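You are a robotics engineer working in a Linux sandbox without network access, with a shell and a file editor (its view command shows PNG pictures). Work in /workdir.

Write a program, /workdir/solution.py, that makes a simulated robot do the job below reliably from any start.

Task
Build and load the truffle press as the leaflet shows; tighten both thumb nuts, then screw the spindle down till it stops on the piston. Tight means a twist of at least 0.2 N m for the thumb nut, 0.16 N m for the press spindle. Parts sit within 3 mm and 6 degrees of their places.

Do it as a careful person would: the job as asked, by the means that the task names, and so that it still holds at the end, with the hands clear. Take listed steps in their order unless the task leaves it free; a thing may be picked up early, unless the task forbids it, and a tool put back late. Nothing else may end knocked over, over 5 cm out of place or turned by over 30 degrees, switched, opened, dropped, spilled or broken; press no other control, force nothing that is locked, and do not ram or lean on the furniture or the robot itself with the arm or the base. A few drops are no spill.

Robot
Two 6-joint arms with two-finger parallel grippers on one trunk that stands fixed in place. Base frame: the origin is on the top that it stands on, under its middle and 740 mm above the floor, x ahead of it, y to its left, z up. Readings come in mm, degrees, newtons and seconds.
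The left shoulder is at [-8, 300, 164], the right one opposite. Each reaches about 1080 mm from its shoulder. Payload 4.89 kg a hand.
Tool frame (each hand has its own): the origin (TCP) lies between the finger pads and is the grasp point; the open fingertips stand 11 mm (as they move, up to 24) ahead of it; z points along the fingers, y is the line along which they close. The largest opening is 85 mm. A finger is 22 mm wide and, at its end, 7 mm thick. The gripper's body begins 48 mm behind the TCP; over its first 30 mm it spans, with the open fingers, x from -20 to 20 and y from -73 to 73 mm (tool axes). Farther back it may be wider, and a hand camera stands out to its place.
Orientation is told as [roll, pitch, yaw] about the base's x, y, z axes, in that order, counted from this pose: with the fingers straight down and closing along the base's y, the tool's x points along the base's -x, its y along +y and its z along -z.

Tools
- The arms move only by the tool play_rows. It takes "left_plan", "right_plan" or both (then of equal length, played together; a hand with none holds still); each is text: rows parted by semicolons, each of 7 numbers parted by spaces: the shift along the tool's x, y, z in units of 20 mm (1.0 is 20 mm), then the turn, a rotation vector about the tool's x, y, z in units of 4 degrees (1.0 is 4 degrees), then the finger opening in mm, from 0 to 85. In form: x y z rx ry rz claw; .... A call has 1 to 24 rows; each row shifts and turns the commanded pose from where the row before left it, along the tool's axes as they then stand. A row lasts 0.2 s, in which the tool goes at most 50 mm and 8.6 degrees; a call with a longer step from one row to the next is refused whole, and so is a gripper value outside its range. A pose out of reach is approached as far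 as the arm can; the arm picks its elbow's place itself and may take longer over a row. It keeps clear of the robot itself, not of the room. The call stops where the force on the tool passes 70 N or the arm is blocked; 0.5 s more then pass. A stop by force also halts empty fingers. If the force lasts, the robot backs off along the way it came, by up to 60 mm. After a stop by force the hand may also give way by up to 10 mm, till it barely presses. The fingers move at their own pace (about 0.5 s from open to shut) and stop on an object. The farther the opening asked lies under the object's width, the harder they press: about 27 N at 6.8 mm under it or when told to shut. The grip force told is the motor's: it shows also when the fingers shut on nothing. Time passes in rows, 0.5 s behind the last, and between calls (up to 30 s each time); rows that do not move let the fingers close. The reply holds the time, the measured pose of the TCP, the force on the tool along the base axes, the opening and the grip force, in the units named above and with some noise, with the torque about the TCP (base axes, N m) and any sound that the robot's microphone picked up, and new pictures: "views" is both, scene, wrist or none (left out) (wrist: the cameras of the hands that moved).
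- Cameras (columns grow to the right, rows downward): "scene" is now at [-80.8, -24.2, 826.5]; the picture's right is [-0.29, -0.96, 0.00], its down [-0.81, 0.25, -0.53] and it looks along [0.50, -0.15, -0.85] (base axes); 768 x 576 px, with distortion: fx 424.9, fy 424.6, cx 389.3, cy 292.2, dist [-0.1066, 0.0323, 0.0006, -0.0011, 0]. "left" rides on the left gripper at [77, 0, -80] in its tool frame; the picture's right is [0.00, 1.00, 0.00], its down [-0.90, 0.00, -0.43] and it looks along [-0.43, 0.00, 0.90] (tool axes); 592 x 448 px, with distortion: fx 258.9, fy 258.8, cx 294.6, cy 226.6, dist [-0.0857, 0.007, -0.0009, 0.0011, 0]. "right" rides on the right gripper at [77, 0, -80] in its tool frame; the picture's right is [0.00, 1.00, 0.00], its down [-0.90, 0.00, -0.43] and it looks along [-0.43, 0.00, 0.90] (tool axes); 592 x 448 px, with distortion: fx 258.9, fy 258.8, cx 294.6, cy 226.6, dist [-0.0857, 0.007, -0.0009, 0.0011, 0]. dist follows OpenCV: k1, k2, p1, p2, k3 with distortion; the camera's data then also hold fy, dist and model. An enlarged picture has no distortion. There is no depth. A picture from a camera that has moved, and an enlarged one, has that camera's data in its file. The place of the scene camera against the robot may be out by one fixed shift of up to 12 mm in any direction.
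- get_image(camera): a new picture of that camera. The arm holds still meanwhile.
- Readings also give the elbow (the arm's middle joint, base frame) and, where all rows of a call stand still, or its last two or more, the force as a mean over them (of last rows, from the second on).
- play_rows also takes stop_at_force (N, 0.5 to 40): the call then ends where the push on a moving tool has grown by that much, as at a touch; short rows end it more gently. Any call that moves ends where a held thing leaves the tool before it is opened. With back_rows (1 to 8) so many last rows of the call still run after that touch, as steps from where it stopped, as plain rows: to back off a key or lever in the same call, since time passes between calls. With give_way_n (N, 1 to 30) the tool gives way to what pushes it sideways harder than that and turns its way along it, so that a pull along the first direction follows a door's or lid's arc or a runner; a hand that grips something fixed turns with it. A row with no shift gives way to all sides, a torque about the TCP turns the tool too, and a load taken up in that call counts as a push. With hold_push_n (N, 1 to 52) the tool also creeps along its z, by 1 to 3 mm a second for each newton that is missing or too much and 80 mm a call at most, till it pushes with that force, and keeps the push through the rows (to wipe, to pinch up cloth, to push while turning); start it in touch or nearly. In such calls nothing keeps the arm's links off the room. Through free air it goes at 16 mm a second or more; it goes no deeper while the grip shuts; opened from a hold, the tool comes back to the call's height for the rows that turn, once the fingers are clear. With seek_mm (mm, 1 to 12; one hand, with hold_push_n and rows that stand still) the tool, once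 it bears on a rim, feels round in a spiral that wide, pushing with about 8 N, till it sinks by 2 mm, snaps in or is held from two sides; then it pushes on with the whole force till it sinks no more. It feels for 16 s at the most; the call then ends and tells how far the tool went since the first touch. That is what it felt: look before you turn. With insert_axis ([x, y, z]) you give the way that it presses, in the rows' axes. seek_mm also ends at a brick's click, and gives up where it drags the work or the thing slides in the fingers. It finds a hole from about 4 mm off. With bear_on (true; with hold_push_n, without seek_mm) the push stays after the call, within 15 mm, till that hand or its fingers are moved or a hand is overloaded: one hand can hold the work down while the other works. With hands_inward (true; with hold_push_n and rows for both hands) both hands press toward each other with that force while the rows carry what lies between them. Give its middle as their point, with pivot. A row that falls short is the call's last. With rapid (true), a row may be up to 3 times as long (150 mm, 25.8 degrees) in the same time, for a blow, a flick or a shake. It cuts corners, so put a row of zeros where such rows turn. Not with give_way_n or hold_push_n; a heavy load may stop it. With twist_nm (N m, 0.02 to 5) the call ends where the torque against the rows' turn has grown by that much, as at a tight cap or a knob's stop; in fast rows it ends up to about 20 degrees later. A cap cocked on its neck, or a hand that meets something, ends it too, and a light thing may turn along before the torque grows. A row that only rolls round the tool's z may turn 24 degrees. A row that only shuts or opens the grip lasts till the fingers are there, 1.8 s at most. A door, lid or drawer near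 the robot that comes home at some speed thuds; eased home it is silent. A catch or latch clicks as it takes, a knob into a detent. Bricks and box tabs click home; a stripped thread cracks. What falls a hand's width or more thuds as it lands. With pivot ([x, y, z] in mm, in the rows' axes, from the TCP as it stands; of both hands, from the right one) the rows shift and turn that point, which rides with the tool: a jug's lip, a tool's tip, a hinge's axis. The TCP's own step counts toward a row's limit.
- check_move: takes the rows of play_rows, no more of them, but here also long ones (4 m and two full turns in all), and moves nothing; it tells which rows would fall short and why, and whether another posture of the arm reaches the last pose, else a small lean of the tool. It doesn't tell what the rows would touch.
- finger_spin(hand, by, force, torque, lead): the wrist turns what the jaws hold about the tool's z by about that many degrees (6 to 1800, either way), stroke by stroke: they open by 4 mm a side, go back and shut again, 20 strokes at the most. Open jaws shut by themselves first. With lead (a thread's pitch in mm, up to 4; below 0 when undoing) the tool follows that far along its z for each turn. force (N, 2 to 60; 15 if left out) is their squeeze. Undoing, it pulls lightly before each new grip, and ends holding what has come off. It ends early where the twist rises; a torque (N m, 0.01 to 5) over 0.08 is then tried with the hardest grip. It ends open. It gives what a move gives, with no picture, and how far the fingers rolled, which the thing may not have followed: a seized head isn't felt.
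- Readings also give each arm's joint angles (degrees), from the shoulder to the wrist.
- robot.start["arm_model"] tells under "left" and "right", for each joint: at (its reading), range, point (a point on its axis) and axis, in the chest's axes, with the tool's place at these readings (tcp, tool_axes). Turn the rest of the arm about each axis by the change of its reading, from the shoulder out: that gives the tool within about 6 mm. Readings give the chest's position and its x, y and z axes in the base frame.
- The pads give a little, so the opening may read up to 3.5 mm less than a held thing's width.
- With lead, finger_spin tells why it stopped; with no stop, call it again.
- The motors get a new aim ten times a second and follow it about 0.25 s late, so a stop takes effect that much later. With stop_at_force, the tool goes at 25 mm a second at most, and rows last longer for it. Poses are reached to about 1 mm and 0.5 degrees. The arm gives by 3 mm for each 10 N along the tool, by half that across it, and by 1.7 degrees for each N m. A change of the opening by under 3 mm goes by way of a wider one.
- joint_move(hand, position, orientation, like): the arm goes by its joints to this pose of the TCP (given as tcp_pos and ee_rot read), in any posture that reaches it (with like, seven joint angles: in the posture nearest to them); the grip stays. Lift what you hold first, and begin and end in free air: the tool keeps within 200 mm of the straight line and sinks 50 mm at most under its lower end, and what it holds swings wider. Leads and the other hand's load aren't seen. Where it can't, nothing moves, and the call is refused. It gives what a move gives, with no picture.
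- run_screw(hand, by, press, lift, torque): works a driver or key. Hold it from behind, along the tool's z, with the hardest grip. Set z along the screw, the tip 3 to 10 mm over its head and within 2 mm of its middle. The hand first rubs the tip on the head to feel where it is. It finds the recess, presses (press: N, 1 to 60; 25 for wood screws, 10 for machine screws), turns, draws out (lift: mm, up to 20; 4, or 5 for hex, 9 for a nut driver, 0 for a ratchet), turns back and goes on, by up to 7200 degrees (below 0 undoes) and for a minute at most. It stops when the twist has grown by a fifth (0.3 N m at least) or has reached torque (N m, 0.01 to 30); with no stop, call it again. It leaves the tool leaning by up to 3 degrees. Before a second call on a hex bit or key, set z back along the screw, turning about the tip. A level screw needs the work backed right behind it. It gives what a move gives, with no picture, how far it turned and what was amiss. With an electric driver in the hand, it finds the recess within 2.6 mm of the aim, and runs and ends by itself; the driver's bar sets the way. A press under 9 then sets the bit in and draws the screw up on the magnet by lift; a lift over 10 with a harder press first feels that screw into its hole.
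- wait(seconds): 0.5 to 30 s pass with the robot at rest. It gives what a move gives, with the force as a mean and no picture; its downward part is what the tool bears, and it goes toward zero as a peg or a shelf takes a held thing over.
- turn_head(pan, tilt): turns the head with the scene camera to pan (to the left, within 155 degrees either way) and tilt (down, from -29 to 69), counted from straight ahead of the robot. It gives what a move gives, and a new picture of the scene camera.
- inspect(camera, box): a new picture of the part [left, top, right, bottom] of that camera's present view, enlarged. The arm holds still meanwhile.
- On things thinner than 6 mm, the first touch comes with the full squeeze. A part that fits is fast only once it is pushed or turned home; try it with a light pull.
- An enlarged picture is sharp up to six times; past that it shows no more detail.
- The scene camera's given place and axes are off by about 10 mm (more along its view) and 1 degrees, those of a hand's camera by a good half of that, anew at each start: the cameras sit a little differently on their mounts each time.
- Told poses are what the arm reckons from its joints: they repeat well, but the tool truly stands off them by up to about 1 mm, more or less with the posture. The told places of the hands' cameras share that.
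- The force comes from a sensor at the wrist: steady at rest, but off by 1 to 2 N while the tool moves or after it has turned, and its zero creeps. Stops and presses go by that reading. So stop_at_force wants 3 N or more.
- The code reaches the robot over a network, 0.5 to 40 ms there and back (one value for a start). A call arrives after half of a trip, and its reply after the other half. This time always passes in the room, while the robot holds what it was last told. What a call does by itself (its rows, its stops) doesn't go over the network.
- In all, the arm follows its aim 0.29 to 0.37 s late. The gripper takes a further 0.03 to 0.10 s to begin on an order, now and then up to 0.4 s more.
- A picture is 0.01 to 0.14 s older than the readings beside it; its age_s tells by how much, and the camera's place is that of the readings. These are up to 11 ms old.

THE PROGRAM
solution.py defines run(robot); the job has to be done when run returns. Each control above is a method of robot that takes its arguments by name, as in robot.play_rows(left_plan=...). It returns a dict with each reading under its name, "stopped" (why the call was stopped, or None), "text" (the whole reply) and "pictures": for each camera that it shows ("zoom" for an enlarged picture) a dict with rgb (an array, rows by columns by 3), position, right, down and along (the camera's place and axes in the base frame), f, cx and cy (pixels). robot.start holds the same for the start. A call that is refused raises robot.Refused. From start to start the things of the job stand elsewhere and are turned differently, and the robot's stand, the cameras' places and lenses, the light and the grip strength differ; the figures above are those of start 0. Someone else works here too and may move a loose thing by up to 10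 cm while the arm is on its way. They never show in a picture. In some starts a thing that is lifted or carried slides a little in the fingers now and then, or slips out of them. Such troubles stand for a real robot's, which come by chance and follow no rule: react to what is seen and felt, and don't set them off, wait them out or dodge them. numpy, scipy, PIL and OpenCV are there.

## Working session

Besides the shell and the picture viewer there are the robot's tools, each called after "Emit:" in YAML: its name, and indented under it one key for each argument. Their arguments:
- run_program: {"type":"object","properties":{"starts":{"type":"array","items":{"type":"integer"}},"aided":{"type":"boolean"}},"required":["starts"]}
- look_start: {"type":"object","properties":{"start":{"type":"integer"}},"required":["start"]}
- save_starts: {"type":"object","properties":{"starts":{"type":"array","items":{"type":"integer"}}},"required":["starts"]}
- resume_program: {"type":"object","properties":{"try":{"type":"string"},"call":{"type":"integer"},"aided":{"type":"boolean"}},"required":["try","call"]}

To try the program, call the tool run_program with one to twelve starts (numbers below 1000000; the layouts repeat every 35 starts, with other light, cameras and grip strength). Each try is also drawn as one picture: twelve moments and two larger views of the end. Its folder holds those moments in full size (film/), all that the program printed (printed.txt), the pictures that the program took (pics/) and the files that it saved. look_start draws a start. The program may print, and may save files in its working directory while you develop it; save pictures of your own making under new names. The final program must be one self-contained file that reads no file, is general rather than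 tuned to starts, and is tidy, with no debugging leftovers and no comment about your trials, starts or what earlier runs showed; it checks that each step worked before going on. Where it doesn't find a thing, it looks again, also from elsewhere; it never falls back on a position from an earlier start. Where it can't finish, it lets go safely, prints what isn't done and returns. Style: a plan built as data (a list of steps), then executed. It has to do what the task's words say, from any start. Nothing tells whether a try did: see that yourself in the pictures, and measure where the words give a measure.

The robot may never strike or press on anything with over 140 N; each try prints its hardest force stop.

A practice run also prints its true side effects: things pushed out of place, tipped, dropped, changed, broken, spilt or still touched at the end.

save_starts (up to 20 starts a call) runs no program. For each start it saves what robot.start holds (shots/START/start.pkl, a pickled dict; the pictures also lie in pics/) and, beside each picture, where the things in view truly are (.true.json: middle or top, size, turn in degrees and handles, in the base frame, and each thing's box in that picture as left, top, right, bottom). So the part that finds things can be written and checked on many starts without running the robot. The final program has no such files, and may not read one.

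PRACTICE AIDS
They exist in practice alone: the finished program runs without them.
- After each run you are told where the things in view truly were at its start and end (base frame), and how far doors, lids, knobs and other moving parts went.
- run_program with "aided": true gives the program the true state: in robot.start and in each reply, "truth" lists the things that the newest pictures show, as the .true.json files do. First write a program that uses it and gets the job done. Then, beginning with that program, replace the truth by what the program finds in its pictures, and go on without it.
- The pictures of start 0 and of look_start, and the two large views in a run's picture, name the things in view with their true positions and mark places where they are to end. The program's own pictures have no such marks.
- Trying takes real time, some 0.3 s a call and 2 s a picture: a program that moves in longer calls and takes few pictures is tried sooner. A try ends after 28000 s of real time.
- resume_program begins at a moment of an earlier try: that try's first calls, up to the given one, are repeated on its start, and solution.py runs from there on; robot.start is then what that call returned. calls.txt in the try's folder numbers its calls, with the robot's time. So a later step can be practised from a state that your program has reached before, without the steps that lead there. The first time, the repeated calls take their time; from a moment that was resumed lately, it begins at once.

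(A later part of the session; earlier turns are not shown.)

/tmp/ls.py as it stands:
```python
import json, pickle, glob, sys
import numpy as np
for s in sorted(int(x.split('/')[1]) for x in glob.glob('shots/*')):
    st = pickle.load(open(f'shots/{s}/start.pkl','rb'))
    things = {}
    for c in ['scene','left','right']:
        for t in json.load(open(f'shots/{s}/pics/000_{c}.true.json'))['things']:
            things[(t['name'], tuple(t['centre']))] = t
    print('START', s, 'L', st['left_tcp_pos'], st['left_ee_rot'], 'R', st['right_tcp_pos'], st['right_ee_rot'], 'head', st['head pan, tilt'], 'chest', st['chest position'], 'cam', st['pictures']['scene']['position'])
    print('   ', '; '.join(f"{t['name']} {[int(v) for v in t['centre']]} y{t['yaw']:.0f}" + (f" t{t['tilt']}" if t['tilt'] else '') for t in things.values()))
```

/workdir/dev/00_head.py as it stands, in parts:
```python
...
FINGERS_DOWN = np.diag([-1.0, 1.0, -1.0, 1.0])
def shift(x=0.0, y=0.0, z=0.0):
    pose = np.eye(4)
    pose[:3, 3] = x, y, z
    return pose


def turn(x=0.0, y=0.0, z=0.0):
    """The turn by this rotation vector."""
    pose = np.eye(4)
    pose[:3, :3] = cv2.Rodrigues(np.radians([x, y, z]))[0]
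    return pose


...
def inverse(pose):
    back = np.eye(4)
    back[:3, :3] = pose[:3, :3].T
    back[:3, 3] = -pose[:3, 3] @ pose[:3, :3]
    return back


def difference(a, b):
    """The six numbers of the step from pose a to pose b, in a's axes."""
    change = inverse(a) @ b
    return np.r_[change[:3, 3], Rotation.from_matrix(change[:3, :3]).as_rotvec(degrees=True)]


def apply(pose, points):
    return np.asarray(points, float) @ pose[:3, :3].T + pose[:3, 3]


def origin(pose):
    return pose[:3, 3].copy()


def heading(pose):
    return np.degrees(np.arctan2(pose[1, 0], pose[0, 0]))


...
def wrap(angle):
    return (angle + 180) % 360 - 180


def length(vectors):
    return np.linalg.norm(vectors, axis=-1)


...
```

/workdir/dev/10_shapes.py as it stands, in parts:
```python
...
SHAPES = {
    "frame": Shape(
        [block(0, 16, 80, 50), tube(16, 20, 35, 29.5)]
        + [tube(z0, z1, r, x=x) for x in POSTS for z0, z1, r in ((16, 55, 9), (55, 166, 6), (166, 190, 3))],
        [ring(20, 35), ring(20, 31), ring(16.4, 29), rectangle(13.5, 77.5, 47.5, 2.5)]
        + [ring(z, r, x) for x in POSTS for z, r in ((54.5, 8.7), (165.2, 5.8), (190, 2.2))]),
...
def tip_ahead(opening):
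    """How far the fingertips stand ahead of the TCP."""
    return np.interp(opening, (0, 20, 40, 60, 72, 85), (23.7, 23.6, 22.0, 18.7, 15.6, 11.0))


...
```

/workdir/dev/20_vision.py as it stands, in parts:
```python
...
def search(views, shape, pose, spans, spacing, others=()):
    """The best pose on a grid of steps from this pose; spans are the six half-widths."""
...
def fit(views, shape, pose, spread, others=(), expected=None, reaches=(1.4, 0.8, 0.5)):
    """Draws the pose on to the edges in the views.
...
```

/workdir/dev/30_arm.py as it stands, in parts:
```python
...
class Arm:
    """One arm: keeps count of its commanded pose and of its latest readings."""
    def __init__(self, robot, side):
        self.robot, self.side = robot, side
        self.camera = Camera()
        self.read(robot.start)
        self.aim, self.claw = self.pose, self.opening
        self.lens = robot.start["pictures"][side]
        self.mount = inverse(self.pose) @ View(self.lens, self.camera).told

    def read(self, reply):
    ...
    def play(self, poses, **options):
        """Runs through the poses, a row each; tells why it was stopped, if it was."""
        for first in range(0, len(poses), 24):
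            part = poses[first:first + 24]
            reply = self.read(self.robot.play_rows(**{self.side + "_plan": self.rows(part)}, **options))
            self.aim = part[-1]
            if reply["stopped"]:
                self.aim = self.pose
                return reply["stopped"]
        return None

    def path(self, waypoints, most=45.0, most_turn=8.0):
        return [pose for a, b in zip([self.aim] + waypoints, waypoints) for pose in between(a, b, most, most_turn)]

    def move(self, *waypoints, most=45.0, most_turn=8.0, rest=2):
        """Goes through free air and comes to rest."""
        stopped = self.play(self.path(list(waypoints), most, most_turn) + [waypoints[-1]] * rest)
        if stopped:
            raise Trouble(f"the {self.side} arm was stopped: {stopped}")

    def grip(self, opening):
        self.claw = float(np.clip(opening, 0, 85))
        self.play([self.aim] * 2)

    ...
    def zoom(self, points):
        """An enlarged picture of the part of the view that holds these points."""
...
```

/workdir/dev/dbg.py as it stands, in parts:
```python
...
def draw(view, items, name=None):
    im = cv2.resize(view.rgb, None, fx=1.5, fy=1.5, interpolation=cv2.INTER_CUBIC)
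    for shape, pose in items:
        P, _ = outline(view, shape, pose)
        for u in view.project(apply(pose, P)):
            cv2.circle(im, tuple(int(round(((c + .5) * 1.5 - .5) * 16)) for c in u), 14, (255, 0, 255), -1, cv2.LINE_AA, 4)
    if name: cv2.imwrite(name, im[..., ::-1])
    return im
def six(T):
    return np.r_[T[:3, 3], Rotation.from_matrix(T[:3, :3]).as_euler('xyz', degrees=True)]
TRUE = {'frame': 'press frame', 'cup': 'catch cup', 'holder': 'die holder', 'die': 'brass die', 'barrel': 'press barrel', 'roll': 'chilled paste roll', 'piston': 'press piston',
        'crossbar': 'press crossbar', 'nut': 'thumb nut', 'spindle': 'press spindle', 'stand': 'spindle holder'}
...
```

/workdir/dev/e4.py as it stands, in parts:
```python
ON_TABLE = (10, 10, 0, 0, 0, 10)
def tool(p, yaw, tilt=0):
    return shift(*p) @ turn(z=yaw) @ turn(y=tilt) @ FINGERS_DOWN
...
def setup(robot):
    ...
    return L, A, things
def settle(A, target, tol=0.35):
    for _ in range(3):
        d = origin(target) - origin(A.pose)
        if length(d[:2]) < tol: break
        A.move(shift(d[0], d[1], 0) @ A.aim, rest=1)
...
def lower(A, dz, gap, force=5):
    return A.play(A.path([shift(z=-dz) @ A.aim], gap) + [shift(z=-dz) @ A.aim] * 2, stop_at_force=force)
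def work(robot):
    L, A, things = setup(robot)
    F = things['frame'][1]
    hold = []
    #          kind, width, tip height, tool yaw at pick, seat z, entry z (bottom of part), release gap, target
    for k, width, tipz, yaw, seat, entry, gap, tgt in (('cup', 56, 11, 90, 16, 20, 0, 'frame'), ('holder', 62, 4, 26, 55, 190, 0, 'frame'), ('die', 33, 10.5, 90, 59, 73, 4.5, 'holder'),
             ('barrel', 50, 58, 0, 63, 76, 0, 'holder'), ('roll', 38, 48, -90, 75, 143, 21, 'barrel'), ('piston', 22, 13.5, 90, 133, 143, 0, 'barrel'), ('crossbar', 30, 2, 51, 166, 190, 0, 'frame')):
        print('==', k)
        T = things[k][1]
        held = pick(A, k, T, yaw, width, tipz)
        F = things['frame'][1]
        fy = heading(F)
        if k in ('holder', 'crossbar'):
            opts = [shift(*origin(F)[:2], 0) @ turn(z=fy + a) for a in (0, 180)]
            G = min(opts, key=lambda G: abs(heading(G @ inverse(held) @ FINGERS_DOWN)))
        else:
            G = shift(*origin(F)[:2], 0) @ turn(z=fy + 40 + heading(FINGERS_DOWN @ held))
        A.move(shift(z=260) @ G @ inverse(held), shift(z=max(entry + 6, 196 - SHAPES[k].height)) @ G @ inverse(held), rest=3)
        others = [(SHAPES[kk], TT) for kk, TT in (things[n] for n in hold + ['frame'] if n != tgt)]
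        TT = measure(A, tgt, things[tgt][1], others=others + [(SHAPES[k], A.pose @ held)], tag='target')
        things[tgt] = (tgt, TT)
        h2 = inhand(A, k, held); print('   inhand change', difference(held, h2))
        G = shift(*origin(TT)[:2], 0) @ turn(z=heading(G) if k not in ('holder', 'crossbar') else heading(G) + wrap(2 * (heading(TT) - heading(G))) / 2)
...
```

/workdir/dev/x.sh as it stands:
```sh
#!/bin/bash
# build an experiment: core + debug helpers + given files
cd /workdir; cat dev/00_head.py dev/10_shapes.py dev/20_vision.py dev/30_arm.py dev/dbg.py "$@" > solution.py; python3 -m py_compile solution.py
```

View /workdir/start0/pics/000_scene.png

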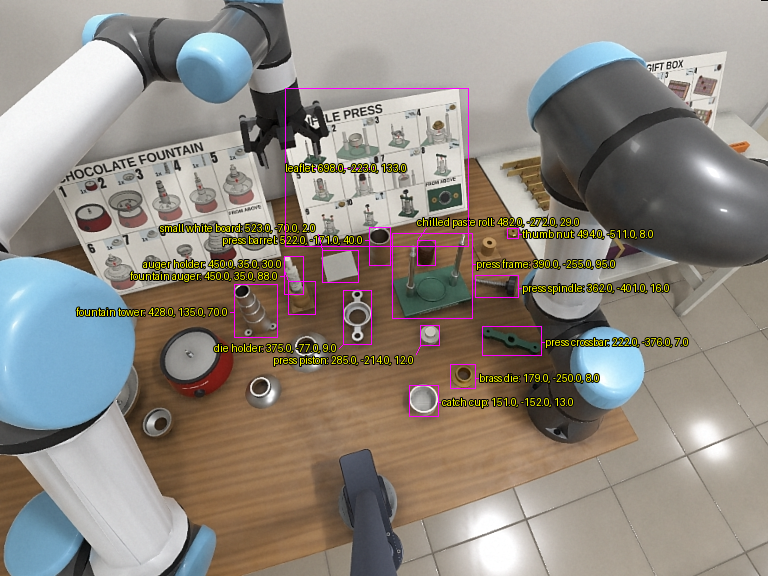

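```bash
cd /workdir; python3 /tmp/ls.py | cut -c1-900; python3 - <<'E'
import pickle, numpy as np
o=pickle.load(open('runs/007_start0/reach.pkl','rb'))
i=0
for rad in (160,180,200,215,230,250):
    for z in (25,100,200,300):
        print(rad,z,' '.join(('ok ' if 'short' not in t or 'no row' in t.lower() else 'NO ') for T,t in o[i:i+8])); i+=8
print(o[0][1]); print(o[-1][1]); print(o[70][1])
E
```

```text
START 0 L [560.7, -18.6, 316.0] [0.0, 0.0, 0.0] R [169.0, -808.7, 268.2] [0.0, 0.0, 0.0] head [-17.0, 58.3] chest [-0.1, -0.0, 163.9] cam [-80.8 -24.2 826.5]
    press frame [390, -255, 95] y-90; catch cup [151, -152, 13] y70; die holder [375, -77, 9] y-14; brass die [179, -250, 8] y-42; press barrel [522, -171, 40] y106; chilled paste roll [482, -272, 29] y-120; press piston [285, -214, 12] y-15; press crossbar [222, -376, 7] y51; thumb nut [494, -511, 8] y49; thumb nut [335, -498, 8] y156; press spindle [362, -401, 16] y-33 t77; fountain auger [450, 35, 88] y-90; auger holder [450, 35, 30] y-90; small white board [523, -70, 2] y-90; leaflet [698, -223, 133] y-90; fountain tower [428, 135, 70] y-90
START 1 L [474.9, -9.8, 257.3] [0.0, 0.0, 0.0] R [271.5, -389.5, 331.3] [0.0, 0.0, 0.1] head [-29.9, 62.6] chest [-0.1, -0.1, 164.0] cam [-94.  -38.  820.5]
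    press frame [201, -433, 95] y96; catch cup [413, -276, 13] y47; die holder [364, -140, 9] y-4; brass die [211, -11, 8] y-167; press barrel [289, -263, 40] y148; chilled paste roll [580, 8, 29] y-66; press piston [372, -358, 12] y-75; press crossbar [497, -225, 7] y91; thumb nut [311, -378, 8] y-43; thumb nut [169, -112, 8] y-87; press spindle [171, -270, 16] y-150 t77; fountain auger [450, 35, 88] y-90; auger holder [450, 35, 30] y-90; fountain tower [428, 135, 70] y-90; small white board [523, -70, 2] y-90; medium fountain tier [325, 45, 15] y-90
START 2 L [561.3, -17.4, 318.1] [0.0, 0.0, 0.1] R [307.6, -779.9, 288.5] [-0.1, -0.1, 0.0] head [-40.6, 58.5] chest [-0.3, 0.2, 164.0] cam [-97.3 -53.8 826.2]
    press frame [399, -246, 95] y77; catch cup [226, -293, 13] y-63; die holder [394, -106, 9] y1; brass die [277, -59, 8] y-133; press barrel [528, -173, 40] y-88; chilled paste roll [553, -30, 32] y50 t12; press piston [549, -326, 12] y-72; press crossbar [322, -416, 7] y109; thumb nut [408, -492, 8] y45; thumb nut [205, -468, 8] y77; press spindle [548, -488, 16] y-86 t77; fountain auger [450, 35, 88] y-90; gift box lid [430, -735, 30] y-90; auger holder [450, 35, 30] y-90; small white board [522, -71, 2] y-98; fountain tower [428, 135, 70] y-90
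START 3 L [384.9, -51.1, 303.5] [0.0, 0.0, 0.0] R [208.2, -917.7, 266.1] [0.0, 0.0, 0.0] head [-57.4, 61.5] chest [-0.0, 0.1, 163.9] cam [-118.   -65.6  822. ]
    press frame [493, -510, 95] y10; catch cup [337, -621, 13] y98; die holder [385, -265, 9] y1; brass die [254, -351, 8] y-90; press barrel [536, -361, 40] y131; chilled paste roll [330, -350, 29] y-107; press piston [122, -638, 12] y97; press crossbar [225, -465, 7] y-5; thumb nut [255, -414, 8] y-171; thumb nut [128, -543, 8] y150; press spindle [327, -471, 16] y108 t77; fountain auger [450, -165, 88] y-90; fountain tower [428, -65, 70] y-90; fountain base [353, 70, 41] y-90; auger holder [450, -165, 30] y-90; medium fountain tier [325, -155, 15] y-90
START 4 L [556.2, -68.8, 308.7] [0.1, 0.1, 0.0] R [522.6, -585.4, 361.3] [-0.1, 0.0, 0.1] head [-39.0, 57.8] chest [0.1, -0.0, 164.0] cam [-95.  -52.6 827.3]
    press frame [390, -255, 95] y-90; catch cup [235, -204, 13] y-156; die holder [380, -91, 9] y10; brass die [224, -65, 8] y106; press barrel [495, -346, 40] y-49; chilled paste roll [610, -11, 29] y-107; press piston [495, -232, 12] y-102; press crossbar [409, -493, 7] y-4; thumb nut [399, -434, 8] y101; thumb nut [345, -367, 8] y104; press spindle [279, -417, 16] y164 t77; fountain auger [450, 35, 88] y-90; small white board [523, -70, 2] y-90; auger holder [450, 35, 30] y-90; leaflet [697, -267, 133] y-89; fountain tower [428, 135, 70] y-90
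START 5 L [385.7, -53.4, 296.6] [-0.1, -0.2, 0.1] R [310.2, -782.5, 287.2] [0.0, 0.1, 0.0] head [-28.3, 55.7] chest [0.1, 0.0, 163.9] cam [-83.8 -41.1 830.3]
    press frame [475, -293, 95] y-5; catch cup [201, -238, 13] y-29; die holder [352, -67, 9] y-17; brass die [165, -89, 8] y-26; press barrel [320, -176, 40] y134; chilled paste roll [532, 56, 29] y27; press piston [543, -474, 12] y97; press crossbar [378, -494, 7] y114; thumb nut [267, -336, 8] y35; thumb nut [193, -333, 8] y-64; press spindle [467, -462, 16] y-81 t77; fountain auger [450, 35, 88] y-90; gift box lid [430, -735, 30] y-90; auger holder [450, 35, 30] y-90; medium fountain tier [325, 45, 15] y-90; fountain tower [428, 135, 70] y-90
START 6 L [474.3, -7.6, 266.1] [0.0, 0.0, 0.0] R [316.5, -789.2, 278.7] [0.0, 0.0, 0.0] head [-22.1, 52.1] chest [0.1, -0.1, 164.1] cam [-75.1 -34.5 836. ]
    press frame [390, -255, 95] y-90; catch cup [159, -265, 13] y92; die holder [371, -92, 9] y37; brass die [250, -45, 8] y-180; press barrel [510, -176, 40] y82; chilled paste roll [527, -338, 29] y-27; press piston [544, -478, 12] y-100; press crossbar [393, -443, 7] y95; thumb nut [283, -349, 8] y-53; thumb nut [273, -290, 8] y71; press spindle [246, -488, 16] y11 t77; fountain auger [450, 35, 88] y-90; auger holder [450, 35, 30] y-90; fountain tower [428, 135, 70] y-90; small white board [523, -70, 2] y-90; gift box lid [430, -735, 30] y-90
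START 7 L [468.2, -81.6, 362.1] [0.0, 0.0, 0.1] R [445.9, -477.6, 263.9] [0.0, 0.0, 0.0] head [-19.7, 61.0] chest [-0.0, 0.1, 164.1] cam [-86.  -26.6 822.6]
    press frame [380, -243, 95] y85; catch cup [260, -381, 13] y128; die holder [391, -61, 9] y17; brass die [236, -93, 8] y-11; press barrel [639, 30, 40] y101; chilled paste roll [246, -293, 29] y-55; press piston [100, -226, 12] y28; press crossbar [524, -148, 7] y73; thumb nut [476, -246, 8] y9; thumb nut [504, -300, 8] y-131; press spindle [395, -401, 16] y-139 t77; spindle holder [460, -375, 20] y-90; gift box lid [430, -685, 30] y-90; short card divider [558, -640, 15] y-90; fountain auger [450, 85, 88] y-90; short card divider [591, -640, 15] y-90
START 8 L [474.3, -18.5, 269.8] [0.0, 0.0, 0.0] R [424.2, -460.4, 296.6] [0.0, 0.1, 0.1] head [-26.7, 59.4] chest [0.1, -0.0, 164.0] cam [-87.5 -36.6 824.9]
    press frame [390, -255, 95] y-90; catch cup [160, -229, 13] y117; die holder [362, -85, 9] y-3; brass die [163, -130, 8] y152; press barrel [295, -189, 40] y-101; chilled paste roll [518, -11, 31] y-23 t8; press piston [273, -263, 12] y-114; press crossbar [502, -206, 7] y93; thumb nut [357, -390, 8] y130; thumb nut [234, -438, 8] y-145; press spindle [550, -446, 16] y25 t77; fountain auger [450, 35, 88] y-90; auger holder [450, 35, 30] y-90; fountain tower [428, 135, 70] y-90; small white board [527, -64, 2] y-88; spindle holder [460, -425, 20] y-90
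START 9 L [559.0, -46.0, 316.2] [0.0, 0.0, 0.0] R [523.9, -612.7, 348.1] [0.0, 0.0, 0.0] head [-23.2, 63.7] chest [-0.1, 0.2, 164.0] cam [-91.7 -29.3 819. ]
    press frame [340, -255, 95] y-90; catch cup [160, -155, 13] y-154; die holder [339, -94, 9] y9; brass die [121, -20, 8] y-30; press barrel [497, -187, 40] y-86; chilled paste roll [476, -70, 33] y93; press piston [466, -276, 12] y133; press crossbar [152, -293, 7] y116; thumb nut [391, -487, 8] y4; press spindle [389, -398, 16] y-85 t77; fountain auger [400, 35, 88] y-90; leaflet [650, -215, 133] y-90; small white board [474, -58, 2] y-98; short card divider [508, -690, 15] y-90; short card divider [541, -690, 15] y-90; auger holder [400, 35, 30] y-90
START 10 L [559.9, -41.2, 324.2] [-0.1, -0.1, 0.1] R [207.9, -913.6, 313.9] [0.0, 0.0, 0.0] head [-56.6, 54.4] chest [0.0, 0.1, 164.1] cam [-111.3  -73.9  832.4]
    press frame [496, -496, 95] y-176; catch cup [331, -476, 13] y-23; die holder [315, -265, 9] y179; brass die [421, -356, 8] y-55; press barrel [322, -353, 40] y-98; chilled paste roll [526, -291, 33] y-92; press piston [178, -651, 12] y55; press crossbar [347, -658, 7] y-31; thumb nut [216, -423, 8] y-79; thumb nut [231, -474, 8] y-106; press spindle [503, -638, 23] y-124 t78; fountain auger [450, -165, 88] y-90; leaflet [689, 70, 133] y-90; fountain tower [428, -65, 70] y-90; auger holder [450, -165, 30] y-90; gift box lid [430, -935, 30] y-90
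START 11 L [474.0, -24.2, 252.3] [0.0, 0.0, 0.1] R [475.5, -565.3, 350.5] [0.1, -0.1, -0.4] head [-27.6, 58.0] chest [-0.2, -0.1, 164.1] cam [-84.7 -39.3 824.4]
    press frame [390, -205, 95] y-90; catch cup [306, -340, 13] y8; die holder [395, -17, 9] y1; brass die [279, -10, 8] y-90; press barrel [512, -165, 40] y126; chilled paste roll [522, -30, 33] y-112; press piston [137, -87, 12] y-159; press crossbar [234, -139, 7] y-49; thumb nut [219, -293, 8] y-143; thumb nut [292, -452, 8] y178; press spindle [507, -276, 16] y-36 t77; fountain auger [450, 85, 88] y-90; auger holder [450, 85, 30] y-90; small white board [523, -65, 2] y-99; leaflet [687, -129, 133] y-91; fountain tower [428, 185, 70] y-90
START 12 L [465.5, -93.0, 286.6] [0.0, 0.0, 0.0] R [206.9, -923.9, 311.1] [0.0, 0.0, 0.0] head [-37.1, 58.5] chest [0.1, 0.1, 163.9] cam [-94.2 -49.8 826.2]
    press frame [390, -455, 95] y-90; catch cup [237, -423, 13] y0; die holder [156, -246, 9] y-108; brass die [250, -526, 8] y99; press barrel [366, -289, 40] y-22; chilled paste roll [550, -326, 33] y-65; press piston [141, -665, 12] y-133; press crossbar [259, -640, 7] y73; thumb nut [337, -575, 8] y150; thumb nut [549, -598, 8] y9; press spindle [503, -468, 16] y160 t77; fountain auger [450, -165, 88] y-90; fountain tower [428, -65, 70] y-90; auger holder [450, -165, 30] y-90; medium fountain tier [325, -155, 15] y-90; fountain base [353, 70, 41] y-90
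START 13 L [474.4, -25.5, 265.8] [0.0, 0.0, 0.0] R [290.5, -766.0, 296.1] [0.0, 0.0, 0.0] head [-24.8, 58.9] chest [0.1, -0.0, 164.0] cam [-85.6 -34.4 825.7]
    press frame [350, -285, 95] y-171; catch cup [494, 57, 13] y90; die holder [263, -101, 9] y-43; brass die [52, -103, 8] y-14; press barrel [496, -168, 40] y-71; chilled paste roll [505, -94, 33] y16; press piston [289, -407, 12] y-54; press crossbar [183, -256, 7] y-90; thumb nut [482, -274, 8] y74; thumb nut [152, -368, 8] y-164; press spindle [257, -510, 16] y53 t77; fountain auger [400, 35, 88] y-90; auger holder [400, 35, 30] y-90; small white board [473, -70, 2] y-90; gift box lid [380, -735, 30] y-90; fountain tower [378, 135, 70] y-90
START 14 L [560.9, -22.1, 318.5] [0.1, 0.0, 0.0] R [462.0, -581.2, 353.1] [-0.1, 0.0, 0.1] head [-21.4, 63.5] chest [0.1, -0.0, 164.2] cam [-90.4 -27.3 819.5]
    press frame [390, -255, 95] y-90; catch cup [159, -242, 13] y-170; die holder [362, -99, 9] y-18; brass die [93, -59, 8] y-171; press barrel [517, -250, 40] y72; chilled paste roll [548, -124, 33] y77; press piston [179, -60, 12] y-58; press crossbar [330, -448, 7] y-103; thumb nut [227, -281, 8] y-125; thumb nut [400, -400, 8] y-176; press spindle [224, -398, 16] y-121 t77; fountain auger [450, 35, 88] y-90; auger holder [450, 35, 30] y-90; small white board [515, -107, 2] y-78; fountain tower [428, 135, 70] y-90; gift box lid [430, -735, 30] y-90
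START 15 L [473.8, -37.2, 281.9] [-0.2, 0.0, 0.1] R [171.0, -811.5, 265.9] [0.0, 0.0, 0.0] head [-29.0, 58.3] chest [0.1, -0.1, 164.0] cam [-87.6 -40.1 826.5]
    press frame [368, -342, 95] y-178; catch cup [215, -199, 13] y-107; die holder [376, -134, 9] y93; brass die [171, -376, 8] y-2; press barrel [484, -204, 40] y-96; chilled paste roll [354, -236, 29] y-7; press piston [116, -205, 12] y154; press crossbar [397, -548, 7] y-177; thumb nut [185, -444, 8] y57; thumb nut [207, -280, 8] y-148; press spindle [509, -369, 22] y-96 t88; fountain auger [400, -15, 88] y-90; auger holder [400, -15, 30] y-90; fountain tower [378, 85, 70] y-90; small white board [473, -120, 2] y-90; gift box lid [380, -785, 30] y-90
START 16 L [388.0, -13.5, 348.9] [0.0, 0.0, 0.0] R [467.2, -613.8, 320.2] [-0.1, -0.1, 0.1] head [-19.9, 62.7] chest [-0.0, 0.1, 164.0] cam [-88.6 -25.8 820.4]
    press frame [390, -205, 95] y-90; catch cup [92, -134, 13] y-131; die holder [394, -26, 9] y-180; brass die [522, -120, 8] y31; press barrel [525, -209, 40] y-27; chilled paste roll [551, 88, 29] y115; press piston [548, -361, 12] y68; press crossbar [386, -407, 7] y84; thumb nut [254, -85, 8] y59; thumb nut [200, -323, 8] y-141; press spindle [295, -276, 16] y-121 t77; fountain auger [450, 85, 88] y-90; gift box lid [430, -685, 30] y-90; short card divider [558, -640, 15] y-90; short card divider [591, -640, 15] y-90; short card divider [624, -640, 15] y-90
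START 17 L [559.4, -42.6, 320.0] [0.0, -0.1, 0.0] R [305.3, -777.0, 261.6] [0.0, 0.0, 0.1] head [-25.8, 61.7] chest [0.0, 0.1, 164.1] cam [-90.2 -33.8 821.8]
    press frame [368, -449, 95] y-90; catch cup [503, -207, 13] y141; die holder [166, -38, 9] y35; brass die [197, -151, 8] y138; press barrel [416, -192, 40] y-100; chilled paste roll [380, -103, 33] y14; press piston [184, -342, 12] y19; press crossbar [243, -468, 7] y-67; thumb nut [543, -491, 8] y-112; thumb nut [312, -279, 8] y-150; press spindle [517, -397, 16] y62 t77; gift box lid [430, -735, 30] y-90; fountain auger [450, 35, 88] y-90; auger holder [450, 35, 30] y-90; leaflet [694, -255, 133] y-90; fountain tower [428, 135, 70] y-90
START 18 L [471.9, -48.9, 259.4] [0.0, 0.0, 0.0] R [502.6, -600.4, 264.3] [0.0, 0.0, 0.0] head [-28.1, 63.6] chest [-0.1, 0.1, 163.9] cam [-94.3 -35.  819.2]
    press frame [514, -210, 95] y-77; catch cup [245, -277, 13] y23; die holder [379, -92, 9] y89; brass die [174, -171, 8] y80; press barrel [524, 65, 40] y15; chilled paste roll [371, -212, 29] y178; press crossbar [356, -478, 7] y48; thumb nut [313, -145, 8] y-21; thumb nut [284, -196, 8] y-3; press spindle [523, -486, 16] y154 t77; fountain auger [450, 35, 88] y-90; auger holder [450, 35, 30] y-90; small white board [523, -70, 2] y-90; short card divider [558, -690, 15] y-90; short card divider [591, -690, 15] y-90; gift box lid [430, -735, 30] y-90
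START 19 L [474.4, -19.3, 273.7] [0.0, 0.0, 0.0] R [207.7, -915.3, 253.9] [0.0, 0.0, 0.0] head [-48.9, 54.1] chest [0.0, 0.0, 164.1] cam [-101.6  -67.   832.8]
    press frame [425, -500, 95] y2; catch cup [209, -389, 13] y-155; die holder [244, -302, 9] y4; brass die [178, -504, 8] y-59; press barrel [409, -250, 40] y97; chilled paste roll [296, -378, 29] y66; press piston [122, -689, 12] y17; press crossbar [343, -637, 7] y-78; thumb nut [307, -471, 8] y94; thumb nut [560, -544, 8] y-59; press spindle [444, -669, 16] y-80 t77; fountain tower [428, -65, 70] y-90; fountain auger [450, -165, 88] y-90; fountain base [353, 70, 41] y-90; auger holder [450, -165, 30] y-90; leaflet [689, 70, 133] y-90
160 25 NO  NO  NO  NO  NO  NO  NO  NO 
160 100 NO  NO  NO  NO  NO  NO  NO  NO 
160 200 NO  NO  NO  NO  NO  NO  NO  NO 
160 300 ok  ok  ok  ok  ok  ok  ok  NO 
180 25 NO  NO  NO  NO  NO  NO  NO  NO 
180 100 NO  NO  NO  NO  NO  NO  NO  NO 
180 200 NO  NO  ok  ok  NO  NO  ok  NO 
180 300 ok  ok  ok  ok  ok  ok  ok  NO 
200 25 NO  NO  NO  NO  NO  NO  NO  NO 
200 100 NO  NO  NO  NO  NO  NO  ok  NO 
200 200 ok  ok  ok  ok  ok  ok  ok  NO 
200 300 ok  ok  ok  ok  ok  ok  ok  NO 
215 25 NO  NO  NO  NO  NO  NO  NO  NO 
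215 100 ok  ok  ok  NO  ok  ok  ok  ok 
215 200 ok  ok  ok  ok  ok  ok  ok  ok 
215 300 ok  ok  ok  ok  ok  ok  ok  ok 
230 25 NO  NO  NO  NO  NO  NO  NO  NO 
230 100 ok  ok  ok  ok  ok  ok  ok  ok 
230 200 ok  ok  ok  ok  ok  ok  ok  ok 
230 300 ok  ok  ok  ok  ok  ok  ok  ok 
250 25 NO  NO  NO  NO  NO  NO  NO  NO 
250 100 ok  ok  ok  ok  ok  ok  ok  ok 
250 200 ok  ok  ok  ok  ok  ok  ok  ok 
250 300 ok  ok  ok  ok  ok  ok  ok  ok 
right hand would fall short: row 3 (row 3: the arm would meet the robot's body; short by 225.0 mm and 0.0 degrees; no clear posture reaches the last pose from here; it does with the tool turned by [-15.0, 0.0, 0.0] degrees about the base axes)
every row is in reach
right hand would fall short: row 3 (row 3: the arm would meet the robot's body; short by 47.0 mm and 0.0 degrees; another posture of the arm reaches the last pose)
```

```bash
cd /workdir; python3 - <<'E'
import pickle, numpy as np
o=pickle.load(open('runs/007_start0/reach.pkl','rb'))
i=0
for rad in (160,180,200,215,230,250):
    for z in (25,100,200,300):
        for yaw,(T,t) in zip((-135, -90, -45, 0, 45, 90, 135, 170),o[i:i+8]):
            if 'short' in t and yaw in (-90,0,90,170): print(rad,z,yaw,t.replace('right hand would fall short: ','').replace('the arm would meet the robot\'s body','BODY').replace('no clear posture reaches the last pose from here','NOPOST').replace('degrees','')[:170])
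        i+=8
E
cat runs/007_start0/printed.txt | head -20 | cut -c1-400
```

```text
160 25 -90 row 3 (row 3: BODY; short by 225.0 mm and 0.0 ; NOPOST; it does with the tool turned by [-15.0, 0.0, 0.0]  about the base axes)
160 25 0 row 3 (row 3: BODY; short by 203.0 mm and 0.0 ; NOPOST; it does with the tool turned by [-21.0, 21.0, 0.0]  about the base axes)
160 25 90 row 3 (row 3: BODY; short by 225.0 mm and 0.0 ; NOPOST; it does with the tool turned by [-15.0, 0.0, 0.0]  about the base axes)
160 25 170 row 2, 3 (row 2: joint 6 at its end (1 is at the shoulder); short by 46.0 mm and 0.0 ; NOPOST; it does with the tool turned by [-15.0, 3.0, 0.0]  about the base axes)
160 100 -90 row 3 (row 3: BODY; short by 150.0 mm and 0.0 ; NOPOST; it does with the tool turned by [-30.0, 0.0, 0.0]  about the base axes)
160 100 0 row 3 (row 3: BODY; short by 127.0 mm and 0.0 ; NOPOST; it does with the tool turned by [-30.0, 0.0, 0.0]  about the base axes)
160 100 90 row 3 (row 3: BODY; short by 150.0 mm and 0.0 ; NOPOST; it does with the tool turned by [-30.0, 0.0, 0.0]  about the base axes)
160 100 170 row 2, 3 (row 2: joint 6 at its end (1 is at the shoulder); short by 46.0 mm and 0.0 ; NOPOST; it does with the tool turned by [-15.0, 3.0, 0.0]  about the base axes)
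160 200 -90 row 3 (row 3: BODY; short by 50.0 mm and 0.0 ; NOPOST; it does with the tool turned by [-15.0, 0.0, 0.0]  about the base axes)
160 200 0 row 3 (row 3: BODY; short by 27.0 mm and 0.0 ; NOPOST; it does with the tool turned by [-15.0, 0.0, 0.0]  about the base axes)
160 200 90 row 3 (row 3: BODY; short by 50.0 mm and 0.0 ; NOPOST; it does with the tool turned by [-15.0, 0.0, 0.0]  about the base axes)
160 200 170 row 2, 3 (row 2: joint 6 at its end (1 is at the shoulder); short by 46.0 mm and 0.0 ; NOPOST; it does with the tool turned by [-12.0, -9.0, 0.0]  about the base axes)
160 300 170 row 2, 3 (row 2: joint 6 at its end (1 is at the shoulder); short by 46.0 mm and 0.0 ; another posture of the arm reaches the last pose)
180 25 -90 row 3 (row 3: BODY; short by 202.0 mm and 0.0 ; NOPOST; it does with the tool turned by [0.0, 15.0, 0.0]  about the base axes)
180 25 0 row 3 (row 3: BODY; short by 133.0 mm and 0.0 ; NOPOST; it does with the tool turned by [-30.0, 0.0, 0.0]  about the base axes)
180 25 90 row 3 (row 3: BODY; short by 202.0 mm and 0.0 ; NOPOST; it does with the tool turned by [-11.0, -11.0, 0.0]  about the base axes)
180 25 170 row 2, 3 (row 2: joint 6 at its end (1 is at the shoulder); short by 26.0 mm and 0.0 ; NOPOST; it does with the tool turned by [-12.0, -9.0, 0.0]  about the base axes)
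180 100 -90 row 3 (row 3: BODY; short by 127.0 mm and 0.0 ; NOPOST; it does with the tool turned by [-15.0, 0.0, 0.0]  about the base axes)
180 100 0 row 3 (row 3: BODY; short by 57.0 mm and 0.0 ; NOPOST; it does with the tool turned by [-11.0, 11.0, 0.0]  about the base axes)
180 100 90 row 3 (row 3: BODY; short by 127.0 mm and 0.0 ; NOPOST; it does with the tool turned by [-15.0, 0.0, 0.0]  about the base axes)
180 100 170 row 2, 3 (row 2: joint 6 at its end (1 is at the shoulder); short by 26.0 mm and 0.0 ; NOPOST; it does with the tool turned by [-12.0, -9.0, 0.0]  about the base axes)
180 200 -90 row 3 (row 3: BODY; short by 27.0 mm and 0.0 ; NOPOST; it does with the tool turned by [0.0, 15.0, 0.0]  about the base axes)
180 200 90 row 3 (row 3: BODY; short by 27.0 mm and 0.0 ; NOPOST; it does with the tool turned by [-11.0, -11.0, 0.0]  about the base axes)
180 200 170 row 2, 3 (row 2: joint 6 at its end (1 is at the shoulder); short by 26.0 mm and 0.0 ; another posture of the arm reaches the last pose)
180 300 170 row 2, 3 (row 2: joint 6 at its end (1 is at the shoulder); short by 26.0 mm and 0.0 ; another posture of the arm reaches the last pose)
200 25 -90 row 3 (row 3: BODY; short by 149.0 mm and 0.0 ; another posture of the arm reaches the last pose)
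200 25 0 row 3 (row 3: BODY; short by 116.0 mm and 0.0 ; NOPOST; it does with the tool turned by [-11.0, 11.0, 0.0]  about the base axes)
200 25 90 row 3 (row 3: BODY; short by 149.0 mm and 0.0 ; another posture of the arm reaches the last pose)
200 25 170 row 2, 3 (row 2: joint 6 at its end (1 is at the shoulder); short by 6.0 mm and 0.0 ; another posture of the arm reaches the last pose)
200 100 -90 row 3 (row 3: BODY; short by 74.0 mm and 0.0 ; NOPOST; it does with the tool turned by [0.0, 15.0, 0.0]  about the base axes)
200 100 0 row 3 (row 3: BODY; short by 41.0 mm and 0.0 ; NOPOST; it does with the tool turned by [-15.0, 0.0, 0.0]  about the base axes)
200 100 90 row 3 (row 3: BODY; short by 74.0 mm and 0.0 ; NOPOST; it does with the tool turned by [-11.0, -11.0, 0.0]  about the base axes)
200 100 170 row 2, 3 (row 2: joint 6 at its end (1 is at the shoulder); short by 6.0 mm and 0.0 ; another posture of the arm reaches the last pose)
200 200 170 row 2, 3 (row 2: joint 6 at its end (1 is at the shoulder); short by 6.0 mm and 0.0 ; NOPOST; it does with the tool turned by [-3.0, -15.0, 0.0]  about the base axes)
200 300 170 row 2, 3 (row 2: joint 6 at its end (1 is at the shoulder); short by 6.0 mm and 0.0 ; another posture of the arm reaches the last pose)
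215 25 -90 row 3 (row 3: BODY; short by 37.0 mm and 0.0 ; NOPOST; it does with the tool turned by [0.0, 15.0, 0.0]  about the base axes)
215 25 0 row 3 (row 3: BODY; short by 90.0 mm and 0.0 ; NOPOST; it does with the tool turned by [-15.0, 0.0, 0.0]  about the base axes)
215 25 90 row 3 (row 3: BODY; short by 37.0 mm and 0.0 ; NOPOST; it does with the tool turned by [-11.0, -11.0, 0.0]  about the base axes)
215 25 170 row 3 (row 3: BODY; short by 37.0 mm and 0.0 ; NOPOST; it does with the tool turned by [-3.0, -15.0, 0.0]  about the base axes)
215 100 0 row 3 (row 3: BODY; short by 15.0 mm and 0.0 ; NOPOST; it does with the tool turned by [-15.0, 0.0, 0.0]  about the base axes)
230 25 -90 row 3 (row 3: BODY; short by 24.0 mm and 0.0 ; NOPOST; it does with the tool turned by [0.0, 15.0, 0.0]  about the base axes)
230 25 0 row 3 (row 3: BODY; short by 24.0 mm and 0.0 ; NOPOST; it does with the tool turned by [-15.0, 0.0, 0.0]  about the base axes)
230 25 90 row 3 (row 3: BODY; short by 24.0 mm and 0.0 ; NOPOST; it does with the tool turned by [0.0, -15.0, 0.0]  about the base axes)
230 25 170 row 3 (row 3: BODY; short by 24.0 mm and 0.0 ; NOPOST; it does with the tool turned by [-3.0, -15.0, 0.0]  about the base axes)
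250 25 -90 row 3 (row 3: BODY; short by 3.0 mm and 0.0 ; NOPOST; it does with the tool turned by [0.0, 15.0, 0.0]  about the base axes)
250 25 0 row 3 (row 3: BODY; short by 3.0 mm and 0.0 ; NOPOST; it does with the tool turned by [-15.0, 0.0, 0.0]  about the base axes)
250 25 90 row 3 (row 3: BODY; short by 3.0 mm and 0.0 ; NOPOST; it does with the tool turned by [0.0, -15.0, 0.0]  about the base axes)
250 25 170 row 3 (row 3: BODY; short by 3.0 mm and 0.0 ; NOPOST; it does with the tool turned by [15.0, -3.0, 0.0]  about the base axes)
{'stopped': None, 'text': "right hand would fall short: row 2 (row 2: the arm would meet the robot's body; short by 124.0 mm and 0.0 degrees; no clear posture reaches the last pose from here; it does with the tool turned by [0.0, -15.0, 0.0] degrees about the base axes)", 'right hand would fall short': "row 2 (row 2: the arm would meet the robot's body; short by 124.0 mm and 0.0 degrees; no clear 
{'stopped': None, 'text': "right hand would fall short: row 2 (row 2: the arm would meet the robot's body; short by 100.0 mm and 0.0 degrees; no clear posture reaches the last pose from here; it does with the tool turned by [-15.0, 0.0, 0.0] degrees about the base axes)", 'right hand would fall short': "row 2 (row 2: the arm would meet the robot's body; short by 100.0 mm and 0.0 degrees; no clear 
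{'stopped': None, 'text': "right hand would fall short: row 1, 2 (row 1: the arm can't take that pose from this posture; short by 49.0 mm and 0.0 degrees; no clear posture reaches the last pose from here)", 'right hand would fall short': "row 1, 2 (row 1: the arm can't take that pose from this posture; short by 49.0 mm and 0.0 degrees; no clear posture reaches the last pose from here)"}
{'stopped': None, 'text': 'right hand would fall short: row 1, 2 (row 1: joint 3 at its end (1 is at the shoulder); short by 318.0 mm and 0.0 degrees; no clear posture reaches the last pose from here)', 'right hand would fall short': 'row 1, 2 (row 1: joint 3 at its end (1 is at the shoulder); short by 318.0 mm and 0.0 degrees; no clear posture reaches the last pose from here)'}
19.17678928375244
```

```bash
cd /workdir; python3 - <<'E'
import pickle, numpy as np
st=pickle.load(open('shots/0/start.pkl','rb'))
print(st.keys())
print(st['text'][:3000])
import pprint; pprint.pprint(st['arm_model']['right'], width=200)
E
```

```text
dict_keys(['stopped', 'text', 'time', 'left_tcp_pos', 'left_ee_rot', 'left_contact_force', 'left_moment', 'left_opening', 'left_grip_force', 'left_joint angles', 'left_elbow', 'right_tcp_pos', 'right_ee_rot', 'right_contact_force', 'right_moment', 'right_opening', 'right_grip_force', 'right_joint angles', 'right_elbow', 'chest position', 'chest axes', 'head pan, tilt', 'pictures', 'arm_model'])
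time: 0.0
left_tcp_pos: [560.7, -18.6, 316.0]
left_ee_rot: [0.0, 0.0, 0.0]
left_contact_force: [0.0, 0.0, 0.0]
left_moment: [0.0, 0.0, 0.0]
left_opening: 85.0
left_grip_force: 0.1
left_joint angles: [29.6, 22.1, 0.0, 67.8, 89.9, 90.0, 29.6]
left_elbow: [196.0, 334.9, 558.0]
right_tcp_pos: [169.0, -808.7, 268.2]
right_ee_rot: [0.0, 0.0, 0.0]
right_contact_force: [0.0, 0.0, 0.0]
right_moment: [0.0, 0.0, 0.0]
right_opening: 85.0
right_grip_force: 0.0
right_joint angles: [-93.8, -14.4, 0.0, 114.0, 99.7, 90.0, -93.8]
right_elbow: [73.9, -314.8, 576.2]
chest position: [-0.1, -0.0, 163.9]
chest axes: [[1.0, 0.0, 0.0], [0.0, 1.0, 0.0], [0.0, 0.0, 1.0]]
head pan, tilt: [-17.0, 58.3]
{'at': [-93.75, -14.4, 0.0, 114.02, 99.65, 90.01, -93.76],
 'axis': [[0.0, 0.0, 1.0], [0.9979, -0.0654, 0.0], [0.0, 0.0, 0.0], [0.9979, -0.0654, 0.0], [-0.9979, 0.0654, 0.0], [0.0654, 0.9979, -0.0005], [-0.0001, -0.0005, -1.0]],
 'point': [[60.0, -420.0, 0.0], [197.7, -429.0, 0.0], [197.7, -429.0, 0.0], [73.9, -315.0, 411.7], [48.6, -700.7, 346.2], [175.3, -709.0, 346.2], [168.8, -808.8, 246.2]],
 'range': [[-170.0, 170.0], [-95.0, 112.0], [0.0, 0.0], [2.0, 164.0], [-66.0, 273.0], [-170.0, 170.0], [-175.0, 175.0]],
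 'slides': [False, False, False, False, False, False, False],
 'tcp': [168.8, -808.9, 104.2],
 'tool_axes': [[-1.0, -0.0001, 0.0001], [-0.0001, 1.0, -0.0005], [-0.0001, -0.0005, -1.0]]}
```

```bash
cd /workdir
python3 - <<'E'
import re
s=open('/workdir/dev/30_arm.py').read()
s=s.replace('''            if reply["stopped"]:
                self.aim = self.pose
                return reply["stopped"]
''','''            stopped = reply["stopped"] or ("out of reach" if "out of reach" in reply["text"] else None)
            if stopped:
                self.aim = self.pose
                return stopped
''')
open('/workdir/dev/30_arm.py','w').write(s)
e=open('/workdir/dev/e4.py').read()
head=e[:e.index('def settle')]
open('/workdir/dev/xa.py','w').write(head+'''
def settle(A, target, tol=0.3):
    for _ in range(3):
        d = origin(target) - origin(A.pose); dy = wrap(heading(target) - heading(A.pose))
        if length(d[:2]) < tol and abs(dy) < 0.25: break
        a = shift(d[0], d[1], 0) @ A.aim @ turn(z=-dy)
        A.move(shift(z=3) @ a, a, rest=1)
def measure(A, k, T, spread=ON_TABLE, others=(), spans=(3, 3, 0, 0, 0, 0), tag='', v=None):
    sh = SHAPES[k]
    v = v or A.zoom(apply(T, sh.skin))
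    T1 = search([v], sh, T, spans, 0.8, others)
    f = fit([v], sh, T1, spread, others, expected=T)
    print('   fit', k, tag, 'support %.2f' % f.support, 'change', difference(T, f.pose), 'pose', six(f.pose))
    draw(v, [(sh, f.pose)], f'v{len(A.robot.log):03d}_{k}_{tag}.png')
    return f.pose
LONG = ('holder', 'crossbar')
def pick(A, k, T, yaw, width, tipz, force=0):
    z = tipz + tip_ahead(width)
    A.claw = min(85, width + 22)
    p = origin(T)
    A.move(tool([*origin(A.aim)[:2], 290], heading(A.aim @ FINGERS_DOWN)), tool([p[0], p[1], 290], yaw), tool([p[0], p[1], max(SHAPES[k].height + 60, 100)], yaw), rest=3)
    T = measure(A, k, T, tag='table'); p = origin(T)
    A.move(tool([p[0], p[1], z + 25], yaw), rest=0)
    A.play(A.path([tool([p[0], p[1], z], yaw)], 4) + [tool([p[0], p[1], z], yaw)], stop_at_force=6)
    held = inverse(A.pose) @ T
    A.grip(force)
    A.move(tool([p[0], p[1], 290], yaw), rest=2)
    return held
def inhand(A, k, held):
    T = measure(A, k, A.pose @ held, (2, 2, 2, 3, 3, 4 * (k in LONG)), tag='inhand', spans=(2, 2, 1, 0, 0, 5 * (k in LONG)))
    return inverse(A.pose) @ T
def lower(A, dz, gap, force=5):
    return A.play(A.path([shift(z=-dz) @ A.aim], gap) + [shift(z=-dz) @ A.aim] * 2, stop_at_force=force)
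def state(A, things):
    print('STATE', repr(({n: (k, np.round(six(T), 2).tolist()) for n, (k, T) in things.items()}, np.round(A.camera.error, 3).tolist())))
def restore(robot, st):
    A = Arm(robot, 'right'); A.camera.error = np.array(st[1])
    things = {}
    for n, (k, s) in st[0].items():
        T = shift(*s[:3]); T[:3, :3] = Rotation.from_euler('xyz', s[3:], degrees=True).as_matrix(); things[n] = (k, T)
    return A, things
def truth(robot, *kinds):
    print('   truth', [(t['name'], t['centre'], t['yaw'], t['tilt']) for t in robot.last_truth if t['name'] in [TRUE[k] for k in kinds]])
def assemble(A, things, hold, n, width, tipz, yaw, seat, entry, gap, tgt, x=0, release=True):
    k, T = things[n]
    print('==', n)
    held = pick(A, k, T, yaw, width, tipz)
    F = things['frame'][1]
    fy = heading(F)
    if k in LONG:
        opts = [F @ turn(z=a) for a in (0, 180)]
        G = min(opts, key=lambda G: abs(heading(G @ inverse(held) @ FINGERS_DOWN)))
    else:
        G = F @ shift(x) @ turn(z=40 + heading(FINGERS_DOWN @ held))
    A.move(shift(z=260) @ G @ inverse(held), shift(z=max(entry + 6, 196 - SHAPES[k].height)) @ G @ inverse(held), rest=3)
    others = [(SHAPES[kk], TT) for kk, TT in (things[m] for m in hold + ['frame'] if m != tgt)]
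    held0 = held
    held = inhand(A, k, held)
    TT = measure(A, tgt, things[tgt][1], others=others + [(SHAPES[k], A.pose @ held)], tag='target')
    things[tgt] = (tgt, TT)
    p = origin(TT) + (origin(F @ shift(x)) - origin(F))
    G = shift(*p[:2], 0) @ turn(z=heading(G) if k not in LONG else heading(G) + wrap(2 * (heading(TT) - heading(G))) / 2)
    goal = shift(z=entry + 3) @ G @ inverse(held)
    A.move(goal, most=15); settle(A, goal)
    if k == 'holder':
        print(lower(A, 22, 3)); goal = shift(z=-22) @ goal; settle(A, goal)
        print('   part at', six(A.pose @ held), 'goal', six(G))
        if lower(A, 12, 1):
            A.play([A.aim] * 2, hold_push_n=8, seek_mm=3); A.aim = A.pose
        print(lower(A, origin(A.pose @ held)[2] - seat - 6, 5))
    elif k == 'roll':
        print(lower(A, 10, 1)); print(lower(A, 36, 3))
    z = origin(A.pose @ held)[2]
    print(lower(A, z - (seat + gap if gap else seat - 3), 1.0, 4))
    print('   part at', six(A.pose @ held), 'force', A.force)
    things[n] = (k, shift(z=seat) @ G); hold.append(n)
    if release:
        A.grip(width + 10)
        A.move(shift(z=40) @ A.aim, most=10, rest=3)
        others = [(SHAPES[kk], TT) for kk, TT in (things[m] for m in hold + ['frame'] if m != n)]
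        measure(A, k, things[n][1], (3, 3, 3, 2, 2, 3), others, tag='placed')
        truth(A.robot, k, 'frame')
    state(A, things)
    return held
''')
open('/workdir/dev/e6.py','w').write('''
def work(robot):
    L, A, things = setup(robot)
    A.move(tool([390, -255, 290], -50), rest=4)
    for d in (shift(x=0.25), shift(y=0.25), None):
        for sign, n in ((1, 7), (-1, 7)):
            for _ in range(n):
                A.play([(d if sign > 0 else inverse(d)) @ A.aim if d is not None else A.aim @ turn(z=0.2 * sign)])
                print('      aim', six(A.aim @ FINGERS_DOWN), 'err', six(A.pose @ FINGERS_DOWN) - six(A.aim @ FINGERS_DOWN))
    hold = []
    for args in (('cup', 56, 11, 0, 16, 20, 0, 'frame'), ('holder', 62, 4, -30, 55, 190, 0, 'frame'), ('die', 33, 10.5, 0, 59, 73, 4.5, 'holder'),
             ('barrel', 50, 58, 90, 63, 76, 0, 'holder'), ('roll', 38, 48, 0, 75, 143, 21, 'barrel'), ('piston', 22, 13.5, 90, 133, 143, 0, 'barrel'), ('crossbar', 30, 2, -4, 166, 190, 0, 'frame')):
        assemble(A, things, hold, *args)
    A.move(shift(z=60) @ A.aim)
''')
E
dev/x.sh dev/xa.py dev/e6.py
```

```text
(no output)
```

Emit:
run_program:
  starts: [4]
  aided: true

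```text
start 4: the program crashed; ended at 0 s after 1 calls; force stops 0; side effects: none; picture: runs/008_start4/film.png
truly, at the start (base frame, mm): press frame middle [390.0, -255.0, 95.0], turned -90.0 degrees; catch cup middle [235.0, -204.0, 13.0], turned -156.0 degrees; die holder middle [380.0, -91.0, 9.0], turned 10.0 degrees; brass die middle [224.0, -65.0, 8.0], turned 106.0 degrees; press barrel middle [495.0, -346.0, 40.0], turned -49.0 degrees; chilled paste roll middle [610.0, -11.0, 29.0], turned -107.0 degrees; press piston middle [495.0, -232.0, 12.0], turned -102.0 degrees; press crossbar middle [409.0, -493.0, 7.0], turned -4.0 degrees; thumb nut middle [399.0, -434.0, 8.0], turned 101.0 degrees; thumb nut middle [345.0, -367.0, 8.0], turned 104.0 degrees; press spindle middle [279.0, -417.0, 16.0], turned 164.0 degrees; fountain auger middle [450.0, 35.0, 88.0], turned -90.0 degrees; small white board middle [523.0, -70.0, 2.0], turned -90.0 degrees; auger holder middle [450.0, 35.0, 30.0], turned -90.0 degrees; leaflet middle [697.0, -267.0, 133.0], turned -89.0 degrees; fountain tower middle [428.0, 135.0, 70.0], turned -90.0 degrees
truly, at the end (base frame, mm): press frame middle [390.0, -255.0, 95.0], turned -90.0 degrees; catch cup middle [235.0, -204.0, 13.0], turned -156.0 degrees; die holder middle [380.0, -91.0, 9.0], turned 10.0 degrees; brass die middle [224.0, -65.0, 8.0], turned 106.0 degrees; press barrel middle [495.0, -346.0, 40.0], turned -49.0 degrees; chilled paste roll middle [610.0, -11.0, 29.0], turned -107.0 degrees; press piston middle [495.0, -232.0, 12.0], turned -102.0 degrees; press crossbar middle [409.0, -493.0, 7.0], turned -4.0 degrees; thumb nut middle [399.0, -434.0, 8.0], turned 101.0 degrees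; thumb nut middle [345.0, -367.0, 8.0], turned 104.0 degrees; press spindle middle [279.0, -417.0, 16.0], turned 164.0 degrees; fountain auger middle [450.0, 35.0, 88.0], turned -90.0 degrees; small white board middle [523.0, -70.0, 2.0], turned -90.0 degrees; auger holder middle [450.0, 35.0, 30.0], turned -90.0 degrees; leaflet middle [697.0, -267.0, 133.0], turned -89.0 degrees; fountain tower middle [428.0, 135.0, 70.0], turned -90.0 degrees
Traceback (most recent call last):
  File "solution.py", line 565, in run
    try: work(robot)
         ~~~~^^^^^^^
  File "solution.py", line 678, in work
    L, A, things = setup(robot)
                   ~~~~~^^^^^^^
  File "solution.py", line 574, in setup
    L.move(tool([400, 300, 330], 0))
    ~~~~~~^^^^^^^^^^^^^^^^^^^^^^^^^^
  File "solution.py", line 496, in move
    stopped = self.play(self.path(list(waypoints), most, most_turn) + [waypoints[-1]] * rest)
  File "solution.py", line 483, in play
    reply = self.read(self.robot.play_rows(**{self.side + "_plan": self.rows(part)}, **options))
                      ~~~~~~~~~~~~~~~~~~~~^^^^^^^^^^^^^^^^^^^^^^^^^^^^^^^^^^^^^^^^^^^^^^^^^^^^^
  File "solution.py", line 533, in call
    r = getattr(s._r, name)(**kw); s.note(r)
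Refused: 85.2 is not a number from 0 to 85
```

```bash
cd /workdir; sed -i 's/self.aim, self.claw = self.pose, self.opening/self.aim, self.claw = self.pose, float(np.clip(self.opening, 0, 85))/' dev/30_arm.py; dev/x.sh dev/xa.py dev/e6.py
```

```text
(no output)
```

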